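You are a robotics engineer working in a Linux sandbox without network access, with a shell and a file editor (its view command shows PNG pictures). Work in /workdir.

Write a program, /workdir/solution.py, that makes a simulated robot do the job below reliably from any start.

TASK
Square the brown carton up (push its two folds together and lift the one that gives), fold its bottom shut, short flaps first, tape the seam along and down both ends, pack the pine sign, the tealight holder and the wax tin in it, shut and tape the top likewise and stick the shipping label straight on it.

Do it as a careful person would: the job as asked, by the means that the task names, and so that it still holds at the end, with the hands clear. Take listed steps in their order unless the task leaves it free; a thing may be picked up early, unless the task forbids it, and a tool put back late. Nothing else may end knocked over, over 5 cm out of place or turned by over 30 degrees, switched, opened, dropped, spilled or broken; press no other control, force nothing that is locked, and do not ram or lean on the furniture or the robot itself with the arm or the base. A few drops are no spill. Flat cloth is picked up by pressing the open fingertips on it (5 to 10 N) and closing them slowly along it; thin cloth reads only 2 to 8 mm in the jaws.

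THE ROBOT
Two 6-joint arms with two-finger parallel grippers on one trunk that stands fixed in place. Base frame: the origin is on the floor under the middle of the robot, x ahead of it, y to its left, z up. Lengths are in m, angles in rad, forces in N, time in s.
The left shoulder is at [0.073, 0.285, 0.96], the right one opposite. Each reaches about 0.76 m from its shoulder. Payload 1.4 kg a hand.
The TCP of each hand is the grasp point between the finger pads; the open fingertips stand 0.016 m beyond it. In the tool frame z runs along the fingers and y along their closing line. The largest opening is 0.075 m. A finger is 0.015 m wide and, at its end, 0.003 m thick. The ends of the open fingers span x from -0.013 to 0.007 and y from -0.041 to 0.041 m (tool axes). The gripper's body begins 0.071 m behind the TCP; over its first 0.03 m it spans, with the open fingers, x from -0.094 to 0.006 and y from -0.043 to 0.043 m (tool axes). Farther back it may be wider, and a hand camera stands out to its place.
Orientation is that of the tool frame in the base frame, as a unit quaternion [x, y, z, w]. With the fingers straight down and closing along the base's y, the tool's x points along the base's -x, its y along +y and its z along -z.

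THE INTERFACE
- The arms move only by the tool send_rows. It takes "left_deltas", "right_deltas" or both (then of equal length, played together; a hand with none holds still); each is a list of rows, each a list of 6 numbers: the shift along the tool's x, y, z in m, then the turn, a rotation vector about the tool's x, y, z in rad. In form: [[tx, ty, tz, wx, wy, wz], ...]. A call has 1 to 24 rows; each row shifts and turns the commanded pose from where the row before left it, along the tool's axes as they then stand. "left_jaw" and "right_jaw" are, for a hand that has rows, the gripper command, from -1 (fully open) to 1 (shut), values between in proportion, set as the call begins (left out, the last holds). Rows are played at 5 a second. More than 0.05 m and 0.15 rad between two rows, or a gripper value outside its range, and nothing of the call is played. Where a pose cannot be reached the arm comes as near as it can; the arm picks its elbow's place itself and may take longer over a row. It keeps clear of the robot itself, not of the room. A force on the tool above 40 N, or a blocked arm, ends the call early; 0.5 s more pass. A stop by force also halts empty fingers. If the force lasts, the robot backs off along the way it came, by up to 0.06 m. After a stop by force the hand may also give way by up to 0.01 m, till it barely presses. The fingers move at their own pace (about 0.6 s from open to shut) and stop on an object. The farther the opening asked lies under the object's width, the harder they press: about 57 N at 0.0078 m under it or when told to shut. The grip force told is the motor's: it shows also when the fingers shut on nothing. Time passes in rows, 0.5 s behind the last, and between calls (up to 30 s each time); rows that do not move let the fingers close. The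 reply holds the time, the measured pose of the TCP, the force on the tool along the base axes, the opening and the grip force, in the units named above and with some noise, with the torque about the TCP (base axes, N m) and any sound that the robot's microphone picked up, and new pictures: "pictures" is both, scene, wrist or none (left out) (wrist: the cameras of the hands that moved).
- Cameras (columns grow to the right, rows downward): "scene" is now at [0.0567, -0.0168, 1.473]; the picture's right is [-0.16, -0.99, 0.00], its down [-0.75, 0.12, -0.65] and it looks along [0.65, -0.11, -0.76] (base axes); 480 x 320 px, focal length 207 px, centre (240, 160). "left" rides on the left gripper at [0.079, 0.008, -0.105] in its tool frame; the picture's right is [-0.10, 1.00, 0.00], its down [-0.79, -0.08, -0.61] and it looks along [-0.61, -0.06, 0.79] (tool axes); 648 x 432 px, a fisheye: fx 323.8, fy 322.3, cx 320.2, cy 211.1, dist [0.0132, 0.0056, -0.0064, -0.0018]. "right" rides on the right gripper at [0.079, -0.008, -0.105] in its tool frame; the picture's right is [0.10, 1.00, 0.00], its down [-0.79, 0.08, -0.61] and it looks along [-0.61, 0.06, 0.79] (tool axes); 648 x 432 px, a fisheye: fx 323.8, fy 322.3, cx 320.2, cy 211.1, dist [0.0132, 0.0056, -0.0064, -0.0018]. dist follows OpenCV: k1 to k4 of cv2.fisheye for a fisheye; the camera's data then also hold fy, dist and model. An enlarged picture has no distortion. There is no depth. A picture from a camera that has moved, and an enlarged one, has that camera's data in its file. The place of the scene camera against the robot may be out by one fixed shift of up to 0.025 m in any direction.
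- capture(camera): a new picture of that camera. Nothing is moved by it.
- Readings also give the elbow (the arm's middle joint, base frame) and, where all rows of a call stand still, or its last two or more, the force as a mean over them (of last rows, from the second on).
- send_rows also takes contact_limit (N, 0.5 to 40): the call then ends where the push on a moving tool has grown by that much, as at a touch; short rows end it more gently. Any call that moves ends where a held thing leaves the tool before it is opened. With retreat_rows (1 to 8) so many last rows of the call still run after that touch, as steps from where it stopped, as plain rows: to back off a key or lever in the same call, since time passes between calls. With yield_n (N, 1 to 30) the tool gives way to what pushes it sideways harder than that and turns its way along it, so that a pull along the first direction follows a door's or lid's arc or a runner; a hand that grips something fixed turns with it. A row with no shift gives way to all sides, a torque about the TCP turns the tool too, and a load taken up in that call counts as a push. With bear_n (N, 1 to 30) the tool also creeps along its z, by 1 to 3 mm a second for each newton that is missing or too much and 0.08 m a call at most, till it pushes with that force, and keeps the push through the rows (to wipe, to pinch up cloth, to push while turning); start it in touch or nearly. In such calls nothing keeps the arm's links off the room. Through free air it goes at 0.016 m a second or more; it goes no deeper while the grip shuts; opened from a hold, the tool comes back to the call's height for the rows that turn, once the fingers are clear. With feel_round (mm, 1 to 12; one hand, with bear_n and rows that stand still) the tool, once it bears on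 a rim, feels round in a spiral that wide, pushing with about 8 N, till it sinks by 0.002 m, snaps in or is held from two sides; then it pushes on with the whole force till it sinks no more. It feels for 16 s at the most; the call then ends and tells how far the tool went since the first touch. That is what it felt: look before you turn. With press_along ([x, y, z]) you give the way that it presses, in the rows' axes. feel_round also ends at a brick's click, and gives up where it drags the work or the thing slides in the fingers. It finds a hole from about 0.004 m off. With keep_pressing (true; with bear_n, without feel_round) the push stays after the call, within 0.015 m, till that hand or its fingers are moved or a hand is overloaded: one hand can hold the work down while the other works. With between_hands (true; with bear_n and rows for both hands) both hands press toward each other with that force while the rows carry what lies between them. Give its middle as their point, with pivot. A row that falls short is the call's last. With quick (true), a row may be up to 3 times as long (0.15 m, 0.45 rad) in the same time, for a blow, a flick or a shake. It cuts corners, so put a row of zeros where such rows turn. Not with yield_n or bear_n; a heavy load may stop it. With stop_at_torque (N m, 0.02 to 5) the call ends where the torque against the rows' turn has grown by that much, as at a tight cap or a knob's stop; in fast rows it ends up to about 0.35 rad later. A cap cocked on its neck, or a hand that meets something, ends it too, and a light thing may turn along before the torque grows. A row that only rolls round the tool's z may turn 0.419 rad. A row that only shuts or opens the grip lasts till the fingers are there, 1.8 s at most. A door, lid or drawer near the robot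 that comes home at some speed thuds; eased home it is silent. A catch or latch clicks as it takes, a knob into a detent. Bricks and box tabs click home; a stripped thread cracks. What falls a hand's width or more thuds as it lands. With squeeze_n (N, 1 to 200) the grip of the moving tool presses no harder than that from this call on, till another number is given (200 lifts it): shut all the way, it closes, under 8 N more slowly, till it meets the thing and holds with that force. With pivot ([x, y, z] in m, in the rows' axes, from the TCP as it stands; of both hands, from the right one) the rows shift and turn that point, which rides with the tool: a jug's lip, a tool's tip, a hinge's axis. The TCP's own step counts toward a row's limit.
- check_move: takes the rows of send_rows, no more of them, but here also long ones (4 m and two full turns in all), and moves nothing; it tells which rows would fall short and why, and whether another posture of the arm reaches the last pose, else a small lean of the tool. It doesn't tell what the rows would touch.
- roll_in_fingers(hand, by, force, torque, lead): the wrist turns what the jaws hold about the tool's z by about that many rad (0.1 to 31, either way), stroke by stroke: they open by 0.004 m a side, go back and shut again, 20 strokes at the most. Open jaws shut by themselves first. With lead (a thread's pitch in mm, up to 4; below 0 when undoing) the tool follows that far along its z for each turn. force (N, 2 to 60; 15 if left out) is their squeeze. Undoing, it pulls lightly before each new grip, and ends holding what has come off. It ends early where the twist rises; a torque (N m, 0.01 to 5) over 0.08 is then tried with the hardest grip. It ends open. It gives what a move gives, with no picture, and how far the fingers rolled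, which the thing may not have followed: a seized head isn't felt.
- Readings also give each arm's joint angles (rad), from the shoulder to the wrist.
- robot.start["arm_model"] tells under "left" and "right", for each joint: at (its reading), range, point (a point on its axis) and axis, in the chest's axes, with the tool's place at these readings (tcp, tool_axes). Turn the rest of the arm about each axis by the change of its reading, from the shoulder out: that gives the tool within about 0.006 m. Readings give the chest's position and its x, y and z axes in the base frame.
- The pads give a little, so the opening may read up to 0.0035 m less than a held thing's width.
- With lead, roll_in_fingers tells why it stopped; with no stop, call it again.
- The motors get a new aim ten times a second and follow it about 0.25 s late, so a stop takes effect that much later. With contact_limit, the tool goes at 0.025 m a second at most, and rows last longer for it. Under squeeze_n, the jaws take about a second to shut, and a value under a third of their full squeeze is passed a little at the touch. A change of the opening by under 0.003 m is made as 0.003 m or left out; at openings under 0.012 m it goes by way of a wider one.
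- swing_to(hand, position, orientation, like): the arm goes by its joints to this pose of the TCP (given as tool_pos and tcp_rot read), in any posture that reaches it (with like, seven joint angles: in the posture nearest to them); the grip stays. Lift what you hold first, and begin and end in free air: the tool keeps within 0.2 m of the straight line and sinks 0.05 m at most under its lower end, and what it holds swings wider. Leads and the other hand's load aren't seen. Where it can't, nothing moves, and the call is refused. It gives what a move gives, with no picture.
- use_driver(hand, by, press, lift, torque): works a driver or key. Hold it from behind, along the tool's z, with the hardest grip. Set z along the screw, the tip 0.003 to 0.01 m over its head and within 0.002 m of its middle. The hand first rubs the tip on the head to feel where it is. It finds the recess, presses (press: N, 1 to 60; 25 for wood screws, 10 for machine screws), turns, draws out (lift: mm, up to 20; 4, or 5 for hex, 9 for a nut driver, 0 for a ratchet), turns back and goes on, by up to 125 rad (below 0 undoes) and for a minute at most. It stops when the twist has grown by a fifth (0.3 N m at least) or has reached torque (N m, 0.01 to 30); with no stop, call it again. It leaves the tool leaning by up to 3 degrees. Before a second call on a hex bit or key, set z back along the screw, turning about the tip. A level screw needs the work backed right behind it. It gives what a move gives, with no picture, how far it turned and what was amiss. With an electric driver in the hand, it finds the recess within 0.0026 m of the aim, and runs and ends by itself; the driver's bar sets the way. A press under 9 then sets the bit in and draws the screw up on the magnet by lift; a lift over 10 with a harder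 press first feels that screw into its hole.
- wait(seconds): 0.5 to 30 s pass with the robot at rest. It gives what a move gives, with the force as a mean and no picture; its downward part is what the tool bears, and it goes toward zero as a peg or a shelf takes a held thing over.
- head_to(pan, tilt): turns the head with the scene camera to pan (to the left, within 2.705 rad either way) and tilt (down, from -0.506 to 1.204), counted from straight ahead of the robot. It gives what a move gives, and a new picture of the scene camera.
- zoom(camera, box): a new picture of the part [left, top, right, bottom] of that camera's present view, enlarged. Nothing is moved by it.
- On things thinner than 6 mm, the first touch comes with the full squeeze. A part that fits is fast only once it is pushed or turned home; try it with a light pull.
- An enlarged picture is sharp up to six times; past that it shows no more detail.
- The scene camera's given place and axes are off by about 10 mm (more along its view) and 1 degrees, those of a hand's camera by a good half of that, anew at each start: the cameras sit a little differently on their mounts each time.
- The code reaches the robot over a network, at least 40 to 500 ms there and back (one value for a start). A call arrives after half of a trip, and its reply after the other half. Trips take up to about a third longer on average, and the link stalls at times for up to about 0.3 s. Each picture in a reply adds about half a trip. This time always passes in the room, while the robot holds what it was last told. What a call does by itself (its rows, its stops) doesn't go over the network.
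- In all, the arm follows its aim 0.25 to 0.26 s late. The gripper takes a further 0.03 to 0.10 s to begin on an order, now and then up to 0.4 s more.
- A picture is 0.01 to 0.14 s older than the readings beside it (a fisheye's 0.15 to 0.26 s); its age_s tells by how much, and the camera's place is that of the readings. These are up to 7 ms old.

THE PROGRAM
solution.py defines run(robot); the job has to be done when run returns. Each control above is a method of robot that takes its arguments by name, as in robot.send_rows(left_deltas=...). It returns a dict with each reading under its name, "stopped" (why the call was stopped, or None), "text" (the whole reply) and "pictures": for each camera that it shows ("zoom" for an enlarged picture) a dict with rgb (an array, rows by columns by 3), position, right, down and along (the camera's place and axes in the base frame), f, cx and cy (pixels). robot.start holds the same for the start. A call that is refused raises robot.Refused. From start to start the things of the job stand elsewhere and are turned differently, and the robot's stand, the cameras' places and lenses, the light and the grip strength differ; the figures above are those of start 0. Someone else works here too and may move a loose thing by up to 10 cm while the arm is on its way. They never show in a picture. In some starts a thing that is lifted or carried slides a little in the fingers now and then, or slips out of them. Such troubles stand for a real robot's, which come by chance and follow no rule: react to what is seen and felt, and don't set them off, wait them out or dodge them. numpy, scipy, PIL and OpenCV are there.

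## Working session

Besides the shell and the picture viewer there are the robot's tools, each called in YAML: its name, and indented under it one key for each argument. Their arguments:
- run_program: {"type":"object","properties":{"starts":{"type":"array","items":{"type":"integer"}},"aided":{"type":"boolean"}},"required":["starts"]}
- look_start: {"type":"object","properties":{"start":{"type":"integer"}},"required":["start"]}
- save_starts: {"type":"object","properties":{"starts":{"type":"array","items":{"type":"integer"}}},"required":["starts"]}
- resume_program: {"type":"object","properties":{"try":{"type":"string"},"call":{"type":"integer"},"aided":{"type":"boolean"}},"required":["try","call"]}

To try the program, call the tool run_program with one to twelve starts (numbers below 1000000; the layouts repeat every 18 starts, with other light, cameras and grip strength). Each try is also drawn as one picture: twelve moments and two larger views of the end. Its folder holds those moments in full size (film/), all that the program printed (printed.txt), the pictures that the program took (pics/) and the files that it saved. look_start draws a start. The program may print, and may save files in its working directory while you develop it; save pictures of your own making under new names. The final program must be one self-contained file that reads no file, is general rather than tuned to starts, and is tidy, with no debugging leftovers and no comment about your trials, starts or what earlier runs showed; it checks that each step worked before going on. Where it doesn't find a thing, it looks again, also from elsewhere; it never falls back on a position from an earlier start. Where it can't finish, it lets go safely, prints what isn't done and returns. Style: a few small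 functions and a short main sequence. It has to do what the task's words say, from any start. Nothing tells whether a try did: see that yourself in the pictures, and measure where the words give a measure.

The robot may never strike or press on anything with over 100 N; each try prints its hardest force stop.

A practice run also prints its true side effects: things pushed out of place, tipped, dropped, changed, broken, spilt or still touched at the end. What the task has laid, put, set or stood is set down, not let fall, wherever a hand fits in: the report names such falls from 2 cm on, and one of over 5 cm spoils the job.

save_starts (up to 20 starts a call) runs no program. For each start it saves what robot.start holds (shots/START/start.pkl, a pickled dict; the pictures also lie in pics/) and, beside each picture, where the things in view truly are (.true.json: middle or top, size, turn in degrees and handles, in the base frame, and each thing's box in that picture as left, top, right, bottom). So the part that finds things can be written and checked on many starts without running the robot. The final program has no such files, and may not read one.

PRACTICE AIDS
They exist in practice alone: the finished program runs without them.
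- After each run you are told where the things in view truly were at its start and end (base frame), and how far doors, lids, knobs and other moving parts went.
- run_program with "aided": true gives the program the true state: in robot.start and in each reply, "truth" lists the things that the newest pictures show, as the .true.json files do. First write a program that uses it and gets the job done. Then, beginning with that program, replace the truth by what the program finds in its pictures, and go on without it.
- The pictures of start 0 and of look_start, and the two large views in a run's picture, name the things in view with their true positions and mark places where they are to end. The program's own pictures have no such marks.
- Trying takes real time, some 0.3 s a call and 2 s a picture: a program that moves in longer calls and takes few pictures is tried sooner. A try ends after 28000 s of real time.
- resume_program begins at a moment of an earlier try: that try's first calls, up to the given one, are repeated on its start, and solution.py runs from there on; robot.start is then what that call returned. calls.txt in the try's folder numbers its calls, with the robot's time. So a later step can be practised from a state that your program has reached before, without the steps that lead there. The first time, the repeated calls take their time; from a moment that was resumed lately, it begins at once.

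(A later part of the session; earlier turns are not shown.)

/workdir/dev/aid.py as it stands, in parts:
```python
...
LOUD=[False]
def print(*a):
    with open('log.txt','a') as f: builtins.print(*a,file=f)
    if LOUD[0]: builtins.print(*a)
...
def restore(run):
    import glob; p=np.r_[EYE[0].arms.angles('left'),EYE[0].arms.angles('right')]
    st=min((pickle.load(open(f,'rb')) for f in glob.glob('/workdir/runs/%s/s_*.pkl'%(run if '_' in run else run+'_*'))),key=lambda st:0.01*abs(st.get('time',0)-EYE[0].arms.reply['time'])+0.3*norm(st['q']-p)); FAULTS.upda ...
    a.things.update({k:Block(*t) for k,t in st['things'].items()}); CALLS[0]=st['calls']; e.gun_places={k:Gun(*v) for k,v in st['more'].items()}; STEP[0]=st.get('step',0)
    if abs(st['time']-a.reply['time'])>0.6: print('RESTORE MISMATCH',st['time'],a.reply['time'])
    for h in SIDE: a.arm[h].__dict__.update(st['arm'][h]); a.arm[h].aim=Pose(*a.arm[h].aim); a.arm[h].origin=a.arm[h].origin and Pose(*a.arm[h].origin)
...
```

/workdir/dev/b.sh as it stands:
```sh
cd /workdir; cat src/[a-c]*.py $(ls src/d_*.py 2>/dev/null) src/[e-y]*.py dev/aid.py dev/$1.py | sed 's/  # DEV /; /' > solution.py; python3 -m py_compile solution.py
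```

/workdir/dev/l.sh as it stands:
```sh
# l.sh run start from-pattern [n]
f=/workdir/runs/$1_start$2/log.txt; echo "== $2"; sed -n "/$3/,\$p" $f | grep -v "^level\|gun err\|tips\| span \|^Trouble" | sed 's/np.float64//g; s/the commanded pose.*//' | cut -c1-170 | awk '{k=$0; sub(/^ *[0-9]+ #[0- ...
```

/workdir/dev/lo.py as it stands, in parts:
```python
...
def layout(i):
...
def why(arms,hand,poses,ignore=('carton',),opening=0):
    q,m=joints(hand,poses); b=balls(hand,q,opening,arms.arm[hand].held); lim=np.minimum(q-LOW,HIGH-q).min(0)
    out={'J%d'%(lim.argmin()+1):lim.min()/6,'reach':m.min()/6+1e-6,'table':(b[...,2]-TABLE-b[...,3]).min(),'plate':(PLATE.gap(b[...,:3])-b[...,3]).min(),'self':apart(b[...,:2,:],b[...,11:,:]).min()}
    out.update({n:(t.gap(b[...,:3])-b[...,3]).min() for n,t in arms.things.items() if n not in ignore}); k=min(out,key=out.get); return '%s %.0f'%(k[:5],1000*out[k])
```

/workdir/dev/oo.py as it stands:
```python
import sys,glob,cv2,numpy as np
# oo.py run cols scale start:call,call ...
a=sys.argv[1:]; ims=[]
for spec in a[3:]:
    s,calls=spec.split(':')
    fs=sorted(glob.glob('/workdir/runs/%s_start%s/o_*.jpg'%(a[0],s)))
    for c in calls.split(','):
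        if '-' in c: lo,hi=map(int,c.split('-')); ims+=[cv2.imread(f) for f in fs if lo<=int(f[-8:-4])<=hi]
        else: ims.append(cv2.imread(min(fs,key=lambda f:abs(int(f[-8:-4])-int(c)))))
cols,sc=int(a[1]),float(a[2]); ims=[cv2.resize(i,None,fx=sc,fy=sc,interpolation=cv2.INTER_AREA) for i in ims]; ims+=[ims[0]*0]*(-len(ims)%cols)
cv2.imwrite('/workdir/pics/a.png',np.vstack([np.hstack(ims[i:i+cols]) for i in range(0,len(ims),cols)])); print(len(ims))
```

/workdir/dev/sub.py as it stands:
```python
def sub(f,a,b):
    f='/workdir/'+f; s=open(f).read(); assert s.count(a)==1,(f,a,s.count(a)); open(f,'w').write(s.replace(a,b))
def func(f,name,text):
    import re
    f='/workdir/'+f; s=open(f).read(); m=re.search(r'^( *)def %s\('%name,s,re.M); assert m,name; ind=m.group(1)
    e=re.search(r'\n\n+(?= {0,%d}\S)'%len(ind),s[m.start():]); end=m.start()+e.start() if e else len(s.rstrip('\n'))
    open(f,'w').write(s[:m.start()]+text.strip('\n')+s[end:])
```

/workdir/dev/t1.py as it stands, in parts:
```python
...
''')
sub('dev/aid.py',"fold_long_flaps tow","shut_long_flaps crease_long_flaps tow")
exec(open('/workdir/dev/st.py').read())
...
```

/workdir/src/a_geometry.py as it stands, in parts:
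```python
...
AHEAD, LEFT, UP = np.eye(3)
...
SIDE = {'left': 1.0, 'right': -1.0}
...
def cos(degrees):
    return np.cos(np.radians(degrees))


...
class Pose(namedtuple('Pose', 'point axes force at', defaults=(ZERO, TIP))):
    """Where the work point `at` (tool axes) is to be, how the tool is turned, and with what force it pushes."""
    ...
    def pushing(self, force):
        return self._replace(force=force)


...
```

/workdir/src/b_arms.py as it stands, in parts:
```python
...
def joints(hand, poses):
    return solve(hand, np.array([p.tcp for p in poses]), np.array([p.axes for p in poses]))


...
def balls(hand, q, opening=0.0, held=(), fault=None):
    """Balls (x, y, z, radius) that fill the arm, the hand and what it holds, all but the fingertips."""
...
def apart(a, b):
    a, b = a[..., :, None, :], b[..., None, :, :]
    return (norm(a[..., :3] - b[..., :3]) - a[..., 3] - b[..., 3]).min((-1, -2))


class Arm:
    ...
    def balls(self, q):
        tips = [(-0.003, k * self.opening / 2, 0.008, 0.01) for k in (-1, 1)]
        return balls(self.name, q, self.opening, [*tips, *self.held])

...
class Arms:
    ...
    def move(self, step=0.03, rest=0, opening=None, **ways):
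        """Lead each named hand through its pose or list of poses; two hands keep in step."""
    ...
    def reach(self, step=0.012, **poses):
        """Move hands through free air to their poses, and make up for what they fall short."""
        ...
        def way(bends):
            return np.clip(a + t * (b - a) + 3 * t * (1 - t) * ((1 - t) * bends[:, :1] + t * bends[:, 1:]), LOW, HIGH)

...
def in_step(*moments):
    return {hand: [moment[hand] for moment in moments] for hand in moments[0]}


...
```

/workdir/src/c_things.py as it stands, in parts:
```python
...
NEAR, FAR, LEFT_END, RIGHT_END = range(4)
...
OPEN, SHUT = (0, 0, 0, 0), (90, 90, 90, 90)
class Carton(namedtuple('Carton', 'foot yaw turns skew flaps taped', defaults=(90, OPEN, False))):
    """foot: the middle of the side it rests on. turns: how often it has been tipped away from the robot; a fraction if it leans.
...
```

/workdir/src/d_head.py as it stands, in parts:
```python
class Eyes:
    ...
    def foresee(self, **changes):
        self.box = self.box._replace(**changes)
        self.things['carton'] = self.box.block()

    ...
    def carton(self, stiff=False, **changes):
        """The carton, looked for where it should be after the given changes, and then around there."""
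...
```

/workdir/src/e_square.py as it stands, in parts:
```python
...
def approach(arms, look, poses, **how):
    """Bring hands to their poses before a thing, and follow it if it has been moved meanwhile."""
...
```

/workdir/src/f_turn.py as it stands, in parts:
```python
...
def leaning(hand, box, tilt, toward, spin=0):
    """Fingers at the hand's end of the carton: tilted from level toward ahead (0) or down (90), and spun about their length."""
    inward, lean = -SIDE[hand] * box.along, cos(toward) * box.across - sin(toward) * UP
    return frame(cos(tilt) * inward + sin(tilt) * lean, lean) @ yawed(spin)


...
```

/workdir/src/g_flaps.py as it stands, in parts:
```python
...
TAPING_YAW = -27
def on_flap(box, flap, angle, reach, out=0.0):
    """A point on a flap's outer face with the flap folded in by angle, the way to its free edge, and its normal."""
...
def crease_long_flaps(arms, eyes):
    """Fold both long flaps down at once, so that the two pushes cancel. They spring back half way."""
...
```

resume_program:
  try: "155_start0"
  call: 220
  aided: true

```text
start 0: the program ran to its end; ended at 421 s after 13 calls; force stops 0; side effects: none; picture: runs/165_start0/film.png
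truly, at the start (base frame, m): pine sign middle [0.582, -0.487, 0.764], turned -94.0 degrees; brown carton inside top [0.386, -0.092, 0.818], turned -93.0 degrees; tealight holder middle [0.458, -0.525, 0.775], turned -100.0 degrees; wax tin middle [0.468, -0.427, 0.769], turned -96.0 degrees; shipping label middle [0.628, 0.351, 0.83], turned -87.0 degrees; brown carton left bottom flap middle [0.347, -0.06, 0.748], turned to 0.0 degrees (shut 90.0, open 0.0); brown carton front bottom flap middle [0.341, -0.09, 0.742], turned to 0.0 degrees (shut 90.0, open 0.0); brown carton left wall middle [0.432, -0.064, 0.748], turned to 2.0 degrees (shut 90.0, open 0.0); brown carton back bottom flap middle [0.334, -0.239, 0.751], turned to 0.0 degrees (shut 90.0, open 0.0); brown carton left top flap middle [0.516, -0.068, 0.748], turned to 0.0 degrees (shut 90.0, open 0.0); brown carton right bottom flap middle [0.337, -0.27, 0.744], turned to -0.0 degrees (shut 90.0, open 0.0); brown carton front top flap middle [0.519, -0.098, 0.742], turned to 0.0 degrees (shut 90.0, open 0.0); brown carton back wall middle [0.423, -0.244, 0.751], turned to 178.0 degrees (shut 90.0, open 0.0); red work board middle [0.513, -0.48, 0.747], turned -96.0 degrees; brown carton back top flap middle [0.512, -0.248, 0.751], turned to 0.0 degrees (shut 90.0, open 0.0); red tape gun middle [0.562, 0.208, 0.784], turned 3.0 degrees
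truly, at the end (base frame, m): brown carton middle [0.311, 0.038, 0.866], turned -123.0 degrees; pine sign middle [0.582, -0.487, 0.764], turned -94.0 degrees; brown carton inside top [0.376, -0.003, 0.911], turned -123.0 degrees; tealight holder middle [0.458, -0.525, 0.775], turned -100.0 degrees; wax tin middle [0.468, -0.427, 0.769], turned -96.0 degrees; shipping label middle [0.628, 0.351, 0.83], turned -87.0 degrees; red tape gun middle [0.46, 0.39, 0.784], turned -79.0 degrees; red work board middle [0.513, -0.48, 0.747], turned -96.0 degrees; brown carton right wall middle [0.316, -0.095, 0.866], turned to 87.8 degrees (shut 90.0, open 0.0)
truly, parts that move: brown carton left bottom flap turns from 90 (shut) to 0 (open) degrees: 0 at the start, -43.9 to 172 on the way, 92.9 at the end; brown carton front bottom flap turns from 90 (shut) to 0 (open) degrees: 0 at the start, -4.3 to 90.4 on the way, 47.6 at the end; brown carton left wall turns from 90 (shut) to 0 (open) degrees: 2 at the start, 2 to 135 on the way, 87.8 at the end; brown carton back bottom flap turns from 90 (shut) to 0 (open) degrees: 0 at the start, -12.1 to 90.5 on the way, 48 at the end; brown carton left top flap turns from 90 (shut) to 0 (open) degrees: 0 at the start, 0 to 1.1 on the way, 1.1 at the end; brown carton right bottom flap turns from 90 (shut) to 0 (open) degrees: -0 at the start, -43.7 to 172 on the way, 97.4 at the end; brown carton front top flap turns from 90 (shut) to 0 (open) degrees: 0 at the start, -0.6 to 4.4 on the way, 0.7 at the end; brown carton back wall turns from 90 (shut) to 0 (open) degrees: 178 at the start, 45 to 178 on the way, 92.2 at the end
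 396 #220 > crease_long_flaps
 396 #221 BOX 1 (0.372 -0.002) y-27 a88[-1 -3 92 91] TRUE 1 (0.373 0.002) y-27 a88[-1 -5 93 97]
 399 #223 BOX 1 (0.372 -0.002) y-27 a88[-1 -3 92 91] TRUE 1 (0.372 0.002) y-26 a87[-1 -5 93 97]
 418 #232 BOX 1 (0.375 -0.010) y-33 a87[49 51 95 91] ?
```

```bash
cd /workdir && sh dev/l.sh 162 5 "#23[0-9] STEP 4" 22;  sh dev/l.sh 162 5 "STEP 9" 30; sh dev/l.sh 162 7 "STEP 8" 30; sh dev/l.sh 162 14 "STEP 8" 30
```

```text
== 5
== 5
 952 #454 STEP 9 packing the pine sign
 952 #454 > pick_good
#466 T pack>pick_good>approach: it does not stay in its place
 983 #467 > let_go
     #468 REACH left [0.219 0.5   1.043] [ 0.9  0.1  1.4  1.6 -0.   0. ] [-0.07]
 992 #475 BOX 3 (0.394 -0.072) y2 a90[  5  -3 -23 -24] ?
 992 #476 > pick_good
#489 T pack>pick_good>approach: it does not stay in its place
FAILED step 9 #490
== 7
 613 #349 STEP 8 opening it wide
 613 #349 > ease_short_flaps
 641 #364 STEP 9 packing the pine sign
 641 #364 > pick_good
 651 #370 > stow_good
 651 #371 BOX 3 (0.409 -0.079) y-1 a90[  6  -5 -25 -25] ?
#372 T pack>stow_good>approach>travel>play: the arm was stopped: stopped in row 11 (right hand): the force on the tool passed its limit at 40 N (the readi
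 654 #373 > let_go
     #375 REACH right [ 0.606 -0.371  0.954] [-0.1  1.1  0.2  1.4 -0.1 -0.6] [-0.06]
     #376 REACH right [ 0.604 -0.372  0.948] [-0.1  1.1  0.2  1.4 -0.1 -0.6] [-0.07]
#377 T let_go>play: the arm was stopped: stopped in row 3 (right hand): the force on the tool passed its limit at 40 N (the readin
FAILED step 9 #378
== 14
 675 #346 STEP 8 opening it wide
 675 #346 > ease_short_flaps
 675 #347 BOX 3 (0.343 -0.010) y-1 a90[ 6 -6  0  0]
 705 #361 STEP 9 packing the pine sign
 705 #361 > pick_good
#370 T pack>pick_good>approach><lambda>>good: the pine sign is not found
 717 #371 > let_go
     #372 REACH left [0.219 0.5   1.04 ] [ 0.9  0.1  1.4  1.6 -0.   0.1] [-0.03]
 735 #382 BOX 3 (0.356 -0.075) y2 a90[  6  -4 -24 -22]
 735 #383 > pick_good
#388 T pack>pick_good: the fingers have come down on the pine sign
FAILED step 9 #389
```

```bash
cd /workdir && python3 - <<'E'
exec(open('/workdir/dev/sub.py').read())
func('src/g_flaps.py','crease_long_flaps','''def crease_long_flaps(arms, eyes):
    """Fold the near flap down while the springy far one props the carton; then bear on it and fold the far one.
    Both spring back half way."""
    def finger(hand, box, angle, share=0.0, out=0.0, height=0.0):
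        flap = NEAR if hand == 'left' else FAR
        bent = max(angle, box.flaps[flap])
        point, _, normal = on_flap(box, flap, bent, np.interp(bent, [0, 45], [0.06, 0.052]), out + 0.004 * cos(angle) ** 2)
        along, toward = SIDE[hand] * np.interp(angle, [45, 90], [0, 0.025]), 45 + angle / 4 if hand == 'left' else 88
        force = share * min((bent - box.flaps[flap]) / 5, 7)
        return Pose(point + along * box.along + height * UP, leaning(hand, box, 42, toward), -force * normal, np.array([0, 0, 0.016]))

    def hands(box, *how):
        return {hand: finger(hand, box, *how) for hand in SIDE}

    def folding(near, far, share):
        return dict(left=finger('left', box, near, share), right=finger('right', box, far, 1))

    box = approach(arms, eyes.carton_place, lambda box: hands(box, 0, 0, 0.025, 0.04), opening=0)
    arms.move(step=0.015, **hands(box, 0, 0, 0.025))
    arms.reach(**hands(box, 0, 0, 0.006))
    eyes.or_else, (near, far) = [box], box.flaps[:2]
    stages = ((0.13, 13, 1), (0.26, 25, 1), (0.4, 33, 1), (0.57, 30, 1), (0.75, 22, 1), (0.9, 14, 1.3), (1, 10, 1.7))
    arms.move(step=0.03, rest=1, **in_step(*(folding(near + k * (90 - near), far + bend, share) for k, bend, share in stages)))
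    arms.move(step=0.015, rest=3, **in_step(*(folding(90, angle, 1.7) for angle in np.linspace(far + 20, 90, 7))))
    box = box._replace(flaps=OPEN)
    arms.move(step=0.012, **in_step(hands(box, 75, 0.5), hands(box, 55), hands(box, 50, 0, 0.02, 0.03)))
    eyes.foresee(flaps=(50, 50, 92, 92))
''')
E
cat > dev/m3.py <<'E'
TRIES=2; TRACE={'crease_long_flaps'}; SHOW='zoom'; FORCES=False; SPLIT=0; LOCAL=True; LOUD=[1]
def main(arms,eyes):
    restore('162')
    crease_long_flaps(arms,eyes); eyes.carton()
E
sh dev/b.sh m3
```

```text
(no output)
```

resume_program:
  try: "162_start1"
  call: 221
  aided: true

```text
start 1: the program ran to its end; ended at 411 s after 15 calls; force stops 0; side effects: none; picture: runs/166_start1/film.png
truly, at the start (base frame, m): pine sign middle [0.591, -0.479, 0.764], turned -143.0 degrees; brown carton inside top [0.385, 0.045, 0.818], turned -90.0 degrees; tealight holder middle [0.481, -0.409, 0.775], turned -149.0 degrees; wax tin middle [0.562, -0.354, 0.769], turned -145.0 degrees; shipping label middle [0.505, 0.407, 0.83], turned -90.0 degrees; brown carton left bottom flap middle [0.345, 0.075, 0.748], turned to 0.0 degrees (shut 90.0, open 0.0); brown carton front bottom flap middle [0.341, 0.045, 0.742], turned to 0.0 degrees (shut 90.0, open 0.0); brown carton left wall middle [0.43, 0.075, 0.748], turned to 2.0 degrees (shut 90.0, open 0.0); red tape gun middle [0.434, 0.267, 0.784], turned 0.0 degrees; brown carton left top flap middle [0.515, 0.075, 0.748], turned to 0.0 degrees (shut 90.0, open 0.0); brown carton back bottom flap middle [0.341, -0.105, 0.751], turned to 0.0 degrees (shut 90.0, open 0.0); brown carton front top flap middle [0.519, 0.045, 0.742], turned to 0.0 degrees (shut 90.0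, open 0.0); brown carton back wall middle [0.43, -0.105, 0.751], turned to 178.0 degrees (shut 90.0, open 0.0); brown carton right bottom flap middle [0.345, -0.135, 0.744], turned to -0.0 degrees (shut 90.0, open 0.0); black work board middle [0.44, 0.335, 0.747], turned -90.0 degrees; brown carton right wall middle [0.43, -0.135, 0.744], turned to 2.0 degrees (shut 90.0, open 0.0)
truly, at the end (base frame, m): brown carton middle [0.288, 0.099, 0.866], turned -129.0 degrees; brown carton inside top [0.348, 0.052, 0.911], turned -129.0 degrees; brown carton back bottom flap middle [0.405, 0.013, 0.954], turned to 12.1 degrees (shut 90.0, open 0.0); brown carton front bottom flap middle [0.311, 0.081, 0.941], turned to 51.0 degrees (shut 90.0, open 0.0); brown carton left bottom flap middle [0.394, 0.107, 0.91], turned to 94.0 degrees (shut 90.0, open 0.0); brown carton right bottom flap middle [0.306, 0.001, 0.91], turned to 95.2 degrees (shut 90.0, open 0.0); brown carton back wall middle [0.412, 0.008, 0.866], turned to 87.8 degrees (shut 90.0, open 0.0); brown carton left wall middle [0.416, 0.137, 0.866], turned to 92.2 degrees (shut 90.0, open 0.0); brown carton right wall middle [0.283, -0.03, 0.866], turned to 92.2 degrees (shut 90.0, open 0.0); brown carton front top flap middle [0.292, 0.096, 0.778], turned to 7.2 degrees (shut 90.0, open 0.0); brown carton back top flap middle [0.412, 0.008, 0.778], turned to -0.7 degrees (shut 90.0, open 0.0); brown carton left top flap middle [0.416, 0.137, 0.781], turned to 0.3 degrees (shut 90.0, open 0.0); brown carton right top flap middle [0.283, -0.03, 0.781], turned to 0.0 degrees (shut 90.0, open 0.0); carton leaflet middle [0.698, -0.03, 0.873], turned -90.0 degrees; red tape gun middle [0.329, 0.395, 0.784],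 turned -69.0 degrees; black work board middle [0.44, 0.335, 0.747], turned -90.0 degrees
truly, parts that move: brown carton left bottom flap turns from 90 (shut) to 0 (open) degrees: 0 at the start, 0 to 96.7 on the way, 94 at the end; brown carton front bottom flap turns from 90 (shut) to 0 (open) degrees: 0 at the start, -0.1 to 90.7 on the way, 51 at the end; brown carton left wall turns from 90 (shut) to 0 (open) degrees: 2 at the start, 2 to 92.2 on the way, 92.2 at the end; brown carton left top flap turns from 90 (shut) to 0 (open) degrees: 0 at the start, 0 to 0.3 on the way, 0.3 at the end; brown carton back bottom flap turns from 90 (shut) to 0 (open) degrees: 0 at the start, -2.8 to 29 on the way, 12.1 at the end; brown carton front top flap turns from 90 (shut) to 0 (open) degrees: 0 at the start, 0 to 18.7 on the way, 7.2 at the end; brown carton back wall turns from 90 (shut) to 0 (open) degrees: 178 at the start, 87.8 to 178 on the way, 87.8 at the end; brown carton right bottom flap turns from 90 (shut) to 0 (open) degrees: -0 at the start, -0 to 95.3 on the way, 95.2 at the end
 390 #221 > crease_long_flaps
 390 #222 BOX 1 (0.376 0.030) y-25 a88[ 1 -1 96 89] TRUE 1 (0.378 0.039) y-25 a88[ 0 -3 94 95]
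 394 #224 BOX 1 (0.376 0.030) y-25 a88[ 1 -1 96 89] TRUE 1 (0.378 0.038) y-25 a88[ 0 -3 94 95]
 395 #226  .creas L(1 -1 3) R(1 1 1) T 1 (0.378 0.039) y-25 a88[ 0 -3 94 95] in (-108 -8 -107)(49 -74 46) (-110 -10 109)(68 73 3)
 401 #230  .creas L(5 6 -5) R(9 -3 -2) T 1 (0.373 0.038) y-30 a89[91 10 94 95] in (-58 10 -21)(61 -73 30) (-112 -1 71)(68 73 -6)
 404 #232  .creas L(12 2 -3) R(-20 -1 -20) T 1 (0.359 0.046) y-30 a89[91 29 97 95] in (-58 10 -13)(62 -74 26) (-73 -17 68)(64 77 1)
 407 #234  .creas L(-1 1 -2) R(0 -5 -11) T 1 (0.350 0.054) y-38 a92[51 12 94 95] in (-134 -11 -14)(57 -64 51) (-143 12 84)(66 74 -15)
 407 #235 BOX 1 (0.349 0.046) y-39 a92[54 15 97 93] TRUE 1 (0.350 0.054) y-38 a92[51 12 94 95]
```

```bash
cd /workdir && cat dev/lo.py | cut -c1-220 | tail -14; python3 - <<'E'
exec(open('/workdir/dev/sub.py').read())
func('src/g_flaps.py','crease_long_flaps','''def creasing(box, flap, done=0.0, share=0.0, out=0.0, height=0.0):
    """One hand on a long flap that is folded by the fraction done. The other props the light carton against it:
    the right one by the springy far flap, the left one at the near wall."""
    def finger(hand, flap, bend, reach=None):
        angle = 0 if reach else box.flaps[flap] + bend
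        point, _, normal = on_flap(box, flap, angle, reach or np.interp(angle, [0, 45], [0.06, 0.054]), out + 0.004 * cos(angle) ** 2 * (not reach))
        axes = leaning(hand, box, 42, 45 + angle / 4 if hand == 'left' else 88)
        return Pose(point + height * UP, axes, -share * min(bend / 5, 7) * normal, np.array([0, 0, 0.016]))

    bend = done * (90 - box.flaps[flap])
    if flap == NEAR:
        return dict(left=finger('left', NEAR, bend), right=finger('right', FAR, np.interp(done, [0, 0.4, 0.57, 1], [0, 33, 30, 8])))
    right = finger('right', FAR, bend)
    return dict(left=finger('left', NEAR, 0, -0.012).pushing(right.force * [-1, -1, 0]), right=right)


def crease_long_flap(arms, eyes, flap):
    """Fold a long flap right down; it springs back half way."""
    box = approach(arms, eyes.carton_place, lambda box: creasing(box, flap, 0, 0, 0.025, 0.04), opening=0)
    arms.move(step=0.015, **creasing(box, flap, 0, 0, 0.025))
    arms.reach(**creasing(box, flap, 0, 0, 0.004))
    eyes.or_else = [box]
    arms.move(step=0.02, rest=3, **in_step(*(creasing(box, flap, done, 1) for done in (0.13, 0.26, 0.4, 0.57, 0.72, 0.86, 1))))
    box = box._replace(flaps=(50, 50 if flap == FAR else box.flaps[FAR], *box.flaps[2:]))
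    arms.move(step=0.012, **in_step(creasing(box, flap, 0.6, 0.5), creasing(box, flap, 0, 0, 0.004), creasing(box, flap, 0, 0, 0.025, 0.03)))
    eyes.foresee(flaps=box.flaps)
''')
sub('src/g_flaps.py',"""            crease_long_flaps(arms, eyes)
""","""            crease_long_flap(arms, eyes, NEAR if box.flaps[NEAR] < 41 else FAR)
""")
sub('dev/aid.py','crease_long_flaps','crease_long_flap')
E
```

```text
        T['black board']=board=standing([*b['centre'][:2],b['yaw']+90],BLACK_BOARD,TABLE); T['red board']=standing([*r['centre'][:2],r['yaw']],RED_BOARD,TABLE)
        T['feeder']=Block(board.middle + board.axes @ [0.083, 0.072, 0.045], board.axes, np.array([0.069, 0.06, 0.0375]))
        T['leaflet']=leaflet(fit(v, leaflet_shape, 'grey', [box.middle[0] + 0.2, box.middle[1], 0], 0.13, 5))
        stand=gun_stand(arms); T['gun']=stand.block()
        d=dict(things={k:tuple(t) for k,t in T.items()},edge=table_edge(v,box.middle),box=tuple(box),stand=tuple(stand),th=th); pickle.dump(d,open(f'/workdir/dev/lay{i}.pkl','wb'))
    arms.things.update({k:Block(*t) for k,t in d['things'].items()}); e.table_edge=d['edge']; e.box=Carton(*d['box']); e.site=choose_site(arms,e.box); e.stand=Gun(*d['stand']); e.th=d['th']
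    r=arms.things['red board']
    for n,(u,v) in {'pine sign':(0,0),'tealight holder':(0,0),'wax tin':(0,0)}.items():
        if n in e.th: arms.things[n]=true_block(e.th[n])
    return arms,e
def why(arms,hand,poses,ignore=('carton',),opening=0):
    q,m=joints(hand,poses); b=balls(hand,q,opening,arms.arm[hand].held); lim=np.minimum(q-LOW,HIGH-q).min(0)
    out={'J%d'%(lim.argmin()+1):lim.min()/6,'reach':m.min()/6+1e-6,'table':(b[...,2]-TABLE-b[...,3]).min(),'plate':(PLATE.gap(b[...,:3])-b[...,3]).min(),'self':apart(b[...,:2,:],b[...,11:,:]).min()}
    out.update({n:(t.gap(b[...,:3])-b[...,3]).min() for n,t in arms.things.items() if n not in ignore}); k=min(out,key=out.get); return '%s %.0f'%(k[:5],1000*out[k])
```

```bash
cd /workdir && python3 - <<'E'
exec(open('/workdir/dev/sub.py').read())
sub('src/g_flaps.py',"in_step(creasing(box, flap, 0.6, 0.5), creasing(box, flap, 0, 0, 0.004), creasing","in_step(creasing(box, flap, 0, 0, 0.002), creasing")
E
cat > dev/m3.py <<'E'
TRIES=2; TRACE={'crease_long_flap'}; SHOW='zoom'; FORCES=False; SPLIT=0; LOCAL=True; LOUD=[1]
def main(arms,eyes):
    restore('162')
    crease_long_flap(arms,eyes,NEAR); eyes.carton(); crease_long_flap(arms,eyes,FAR); eyes.carton()
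E
sh dev/b.sh m3; cat > /tmp/t.py <<'E'
exec(open('/workdir/dev/lo.py').read())
for i in range(18):
    arms,e=layout(i); out=[]
    for turns in (1,3):
        for flap,fl in ((NEAR,(0,0,95,95)),(FAR,(48,0,95,95))):
            box=Carton(e.site,TAPING_YAW,turns,90,fl); W=in_step(creasing(box,flap,0,0,0.025,0.04),creasing(box,flap,0,0,0.025),*(creasing(box,flap,k) for k in (0,0.4,0.7,1)))
            ap=apart(*[balls(h,joints(h,W[h])[0]) for h in SIDE]).min()
            out.append('%-9s %-9s %3.0f'%(why(arms,'left',W['left']),why(arms,'right',W['right']),1000*ap))
    print(i,e.site[:2].round(2),' | '.join(out))
E
python3 /tmp/t.py
```

```text
0 [0.38 0.03] J6 72     plate 121  63 | J3 52     plate 121  91 | J3 50     plate 119  63 | plate 16  table 107  91
1 [0.39 0.03] J6 68     plate 119  63 | J3 59     plate 119  91 | J3 57     plate 117  63 | gun 21    table 107  91
2 [ 0.38 -0.02] J3 94     plate 123  63 | J3 62     plate 123  91 | J3 59     plate 120  63 | plate 22  table 107  91
3 [0.38 0.03] J6 73     plate 121  63 | J3 52     plate 121  91 | J3 50     plate 119  63 | plate 15  table 107  91
4 [ 0.44 -0.01] J6 80     reach 84   63 | J6 80     reach 84   91 | J6 80     plate 111  63 | gun 29    table 107  91
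5 [0.38 0.03] J6 72     plate 121  63 | J3 53     plate 121  91 | J3 51     plate 119  63 | plate 17  table 107  91
6 [0.4  0.03] J6 63     plate 118  63 | J6 64     plate 118  91 | J6 63     plate 115  63 | plate 39  table 107  91
7 [ 0.41 -0.02] J6 95     plate 120  63 | J3 75     plate 120  91 | J3 72     plate 117  63 | gun 26    table 107  91
8 [0.38 0.03] J6 71     plate 121  63 | J3 54     plate 121  91 | J3 52     plate 118  63 | plate 19  table 107  91
9 [0.38 0.03] J6 70     plate 120  63 | J3 56     plate 120  91 | gun 40    plate 118  63 | gun 14    table 107  91
10 [0.38 0.03] J6 73     plate 121  63 | J3 51     plate 121  91 | J3 49     plate 119  63 | plate 14  table 107  91
11 [0.38 0.03] J6 71     plate 121  63 | J3 54     plate 121  91 | J3 52     plate 118  63 | plate 19  table 107  91
12 [0.38 0.03] J6 72     plate 121  63 | J3 53     plate 121  91 | gun 50    plate 118  63 | gun 15    table 107  91
13 [ 0.4  -0.05] J3 106    plate 122  63 | plate 73  plate 122  91 | plate 71  plate 120  63 | plate 35  table 107  91
14 [ 0.36 -0.  ] J3 82     plate 124  63 | J3 46     plate 124  91 | J3 44     plate 122  63 | plate -1  table 107  91
15 [ 0.38 -0.03] J3 95     plate 123  63 | J3 63     plate 123  91 | J3 60     plate 121  63 | plate 19  table 107  91
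16 [0.35 0.03] J3 78     plate 124  63 | J3 38     plate 124  91 | J3 36     plate 122  63 | plate -11 table 107  91
17 [ 0.38 -0.  ] J3 91     plate 122  63 | J3 56     plate 122  91 | J3 54     plate 120  63 | plate 19  table 107  91
```

```bash
cd /workdir && python3 - <<'E'
exec(open('/workdir/dev/sub.py').read())
func('src/g_flaps.py','creasing','''def creasing(box, flap, done=0.0, share=0.0, out=0.0, height=0.0):
    """One hand on a long flap that is folded by the fraction done. The other props the light carton against it:
    the right one by the springy far flap, the left one at the near wall."""
    def finger(hand, point, toward, force):
        return Pose(point + height * UP, leaning(hand, box, 42, toward), force, np.array([0, 0, 0.016]))

    def bending(hand, flap, bend):
        angle = box.flaps[flap] + bend
        point, _, normal = on_flap(box, flap, angle, np.interp(angle, [0, 45], [0.06, 0.054]), out + 0.004 * cos(angle) ** 2)
        return finger(hand, point, 45 + angle / 4 if hand == 'left' else 88, -share * min(bend / 5, 7) * normal)

    bend = done * (90 - box.flaps[flap])
    if flap == NEAR:
        return dict(left=bending('left', NEAR, bend), right=bending('right', FAR, np.interp(done, [0, 0.4, 0.57, 1], [0, 33, 30, 8])))
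    right = bending('right', FAR, bend)
    return dict(left=finger('left', on_flap(box, NEAR, 0, -0.014, out + 0.002)[0], 65, right.force * [-1, -1, 0]), right=right)
''')
E
sh dev/b.sh m3; python3 /tmp/t.py | cut -c1-16,68-
```

```text
0 [0.38 0.03] J63 50     plate 119  63 | plate 50  table 107  65
1 [0.39 0.03] J63 57     plate 117  63 | gun 25    table 107  65
2 [ 0.38 -0.02]  J3 59     plate 120  63 | gun 34    table 107  65
3 [0.38 0.03] J63 50     plate 119  63 | plate 49  table 107  65
4 [ 0.44 -0.01]  J6 80     plate 111  63 | gun 33    table 107  65
5 [0.38 0.03] J63 51     plate 119  63 | plate 51  table 107  65
6 [0.4  0.03] J66 63     plate 115  63 | gun 63    table 107  65
7 [ 0.41 -0.02]  J3 72     plate 117  63 | gun 30    table 107  65
8 [0.38 0.03] J63 52     plate 118  63 | plate 53  table 107  65
9 [0.38 0.03] J6un 40    plate 118  63 | gun 16    table 107  65
10 [0.38 0.03] JJ3 49     plate 119  63 | plate 48  table 107  65
11 [0.38 0.03] JJ3 52     plate 118  63 | gun 45    table 107  65
12 [0.38 0.03] Jgun 50    plate 118  63 | gun 18    table 107  65
13 [ 0.4  -0.05]| plate 71  plate 120  63 | gun 60    table 107  65
14 [ 0.36 -0.  ]| J3 44     plate 122  63 | plate 36  table 107  65
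15 [ 0.38 -0.03]| J3 60     plate 121  63 | plate 53  table 107  65
16 [0.35 0.03] JJ3 36     plate 122  63 | gun 24    table 107  65
17 [ 0.38 -0.  ]| J3 54     plate 120  63 | gun 43    table 107  65
```

resume_program:
  try: "162_start1"
  call: 221
  aided: true

```text
start 1: the program ran to its end; ended at 420 s after 25 calls; force stops 0; side effects: none; picture: runs/167_start1/film.png
truly, at the start (base frame, m): pine sign middle [0.591, -0.479, 0.764], turned -143.0 degrees; brown carton inside top [0.385, 0.045, 0.818], turned -90.0 degrees; tealight holder middle [0.481, -0.409, 0.775], turned -149.0 degrees; wax tin middle [0.562, -0.354, 0.769], turned -145.0 degrees; shipping label middle [0.505, 0.407, 0.83], turned -90.0 degrees; brown carton left bottom flap middle [0.345, 0.075, 0.748], turned to 0.0 degrees (shut 90.0, open 0.0); brown carton front bottom flap middle [0.341, 0.045, 0.742], turned to 0.0 degrees (shut 90.0, open 0.0); brown carton left wall middle [0.43, 0.075, 0.748], turned to 2.0 degrees (shut 90.0, open 0.0); red tape gun middle [0.434, 0.267, 0.784], turned 0.0 degrees; brown carton left top flap middle [0.515, 0.075, 0.748], turned to 0.0 degrees (shut 90.0, open 0.0); brown carton back bottom flap middle [0.341, -0.105, 0.751], turned to 0.0 degrees (shut 90.0, open 0.0); brown carton front top flap middle [0.519, 0.045, 0.742], turned to 0.0 degrees (shut 90.0, open 0.0); brown carton back wall middle [0.43, -0.105, 0.751], turned to 178.0 degrees (shut 90.0, open 0.0); brown carton right bottom flap middle [0.345, -0.135, 0.744], turned to -0.0 degrees (shut 90.0, open 0.0); black work board middle [0.44, 0.335, 0.747], turned -90.0 degrees; brown carton right wall middle [0.43, -0.135, 0.744], turned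 to 2.0 degrees (shut 90.0, open 0.0)
truly, at the end (base frame, m): brown carton middle [0.32, 0.071, 0.866], turned -119.0 degrees; brown carton inside top [0.388, 0.034, 0.911], turned -119.0 degrees; shipping label middle [0.505, 0.407, 0.83], turned -90.0 degrees; brown carton front bottom flap middle [0.345, 0.057, 0.943], turned to 47.3 degrees (shut 90.0, open 0.0); brown carton back bottom flap middle [0.427, 0.004, 0.943], turned to 47.2 degrees (shut 90.0, open 0.0); brown carton left bottom flap middle [0.418, 0.092, 0.911], turned to 93.9 degrees (shut 90.0, open 0.0); brown carton right bottom flap middle [0.354, -0.03, 0.91], turned to 95.2 degrees (shut 90.0, open 0.0); brown carton back wall middle [0.452, -0.009, 0.866], turned to 92.5 degrees (shut 90.0, open 0.0); brown carton front top flap middle [0.32, 0.071, 0.778], turned to -0.4 degrees (shut 90.0, open 0.0); brown carton left wall middle [0.438, 0.124, 0.866], turned to 87.5 degrees (shut 90.0, open 0.0); brown carton right wall middle [0.335, -0.063, 0.866], turned to 87.5 degrees (shut 90.0, open 0.0); brown carton left top flap middle [0.438, 0.124, 0.782], turned to -0.0 degrees (shut 90.0, open 0.0); brown carton right top flap middle [0.334, -0.063, 0.782], turned to 0.0 degrees (shut 90.0, open 0.0); brown carton back top flap middle [0.451, -0.009, 0.778], turned to 1.6 degrees (shut 90.0, open 0.0); red tape gun middle [0.329, 0.395, 0.784], turned -69.0 degrees; carton leaflet middle [0.698, -0.03, 0.873], turned -90.0 degrees
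truly, parts that move: brown carton left bottom flap turns from 90 (shut) to 0 (open) degrees: 0 at the start, 0 to 93.9 on the way, 93.9 at the end; brown carton front bottom flap turns from 90 (shut) to 0 (open) degrees: 0 at the start, -0.1 to 90.5 on the way, 47.3 at the end; brown carton left wall turns from 90 (shut) to 0 (open) degrees: 2 at the start, 2 to 88.5 on the way, 87.5 at the end; brown carton left top flap turns from 90 (shut) to 0 (open) degrees: 0 at the start, 0 to 0 on the way, -0 at the end; brown carton back bottom flap turns from 90 (shut) to 0 (open) degrees: 0 at the start, -2.8 to 90.4 on the way, 47.2 at the end; brown carton front top flap turns from 90 (shut) to 0 (open) degrees: 0 at the start, -0.5 to 4.9 on the way, -0.4 at the end; brown carton back wall turns from 90 (shut) to 0 (open) degrees: 178 at the start, 91.5 to 178 on the way, 92.5 at the end; brown carton right bottom flap turns from 90 (shut) to 0 (open) degrees: -0 at the start, -0 to 95.3 on the way, 95.2 at the end
 390 #221 > crease_long_flap
 390 #222 BOX 1 (0.376 0.030) y-25 a88[ 1 -1 96 89] TRUE 1 (0.378 0.039) y-25 a88[ 0 -3 94 95]
 394 #224 BOX 1 (0.376 0.030) y-25 a88[ 1 -1 96 89] TRUE 1 (0.378 0.038) y-25 a88[ 0 -3 94 95]
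 395 #226  .creas L(2 -1 4) R(0 1 3) T 1 (0.378 0.039) y-25 a88[ 0 -3 94 95] in (-107 -8 -108)(49 -74 46) (-107 -9 111)(69 73 2)
 402 #231  .creas L(1 2 -7) R(7 -3 -6) T 1 (0.378 0.036) y-29 a88[90 11 94 95] in (-60 -10 -21)(62 -73 30) (-116 -2 69)(68 73 -4)
 404 #233  .creas L(1 1 -2) R(2 -3 -13) T 1 (0.384 0.034) y-29 a88[47  9 94 95] in (-139 -11 -58)(57 -72 40) (-153 2 100)(66 75 -2)
 404 #234 BOX 1 (0.383 0.025) y-29 a88[51 11 96 93] TRUE 1 (0.384 0.034) y-29 a88[47  9 94 95]
 404 #234 > crease_long_flap
 404 #235 BOX 1 (0.383 0.025) y-29 a88[51 11 96 93] TRUE 1 (0.384 0.034) y-29 a88[47  9 94 95]
 409 #237 BOX 1 (0.383 0.025) y-29 a88[51 11 96 93] TRUE 1 (0.383 0.034) y-29 a88[47  9 94 95]
 411 #239  .creas L(2 0 -1) R(2 1 2) T 1 (0.383 0.034) y-29 a88[47  9 94 95] in (-37 -9 -104)(61 -74 27) (-112 -10 97)(69 72 2)
 415 #242  .creas L(1 1 0) R(2 3 -2) T 1 (0.386 0.031) y-29 a87[47 90 94 95] in (-36 -8 -82)(61 -74 27) (-55 -10 22)(69 73 3)
 417 #244  .creas L(-4 3 -2) R(1 -5 -1) T 1 (0.386 0.031) y-29 a87[47 47 94 95] in (-68 -7 -101)(61 -74 28) (-138 -3 50)(67 74 2)
 417 #245 BOX 1 (0.385 0.022) y-29 a87[51 50 96 89] TRUE 1 (0.386 0.031) y-29 a87[47 47 94 95]
```

```bash
cd /workdir && python3 dev/oo.py 162 4 0.75 5:455-466 14:362-388 7:365-378 >/dev/null; grep -n "#25[0-3]\|#24[0-9]" runs/162_start5/log.txt | cut -c1-170
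```

```text
60: 511 #244 BOX 1 (0.365 0.030) y2 a83[ 0  0 -3 -1]
61: 511 #244 STEP 4 easing the short bottom flaps
62: 511 #244 > ease_short_flaps
63:     #247 right hand  row 1 (row 1: joint 4 at its end (1 is at the shoulder); short by 0.005 m and 0.017 rad)
65:#252 T ease_bottom>ease_short_flaps: a short flap is not between the fingers
66: 524 #253 > let_go
```

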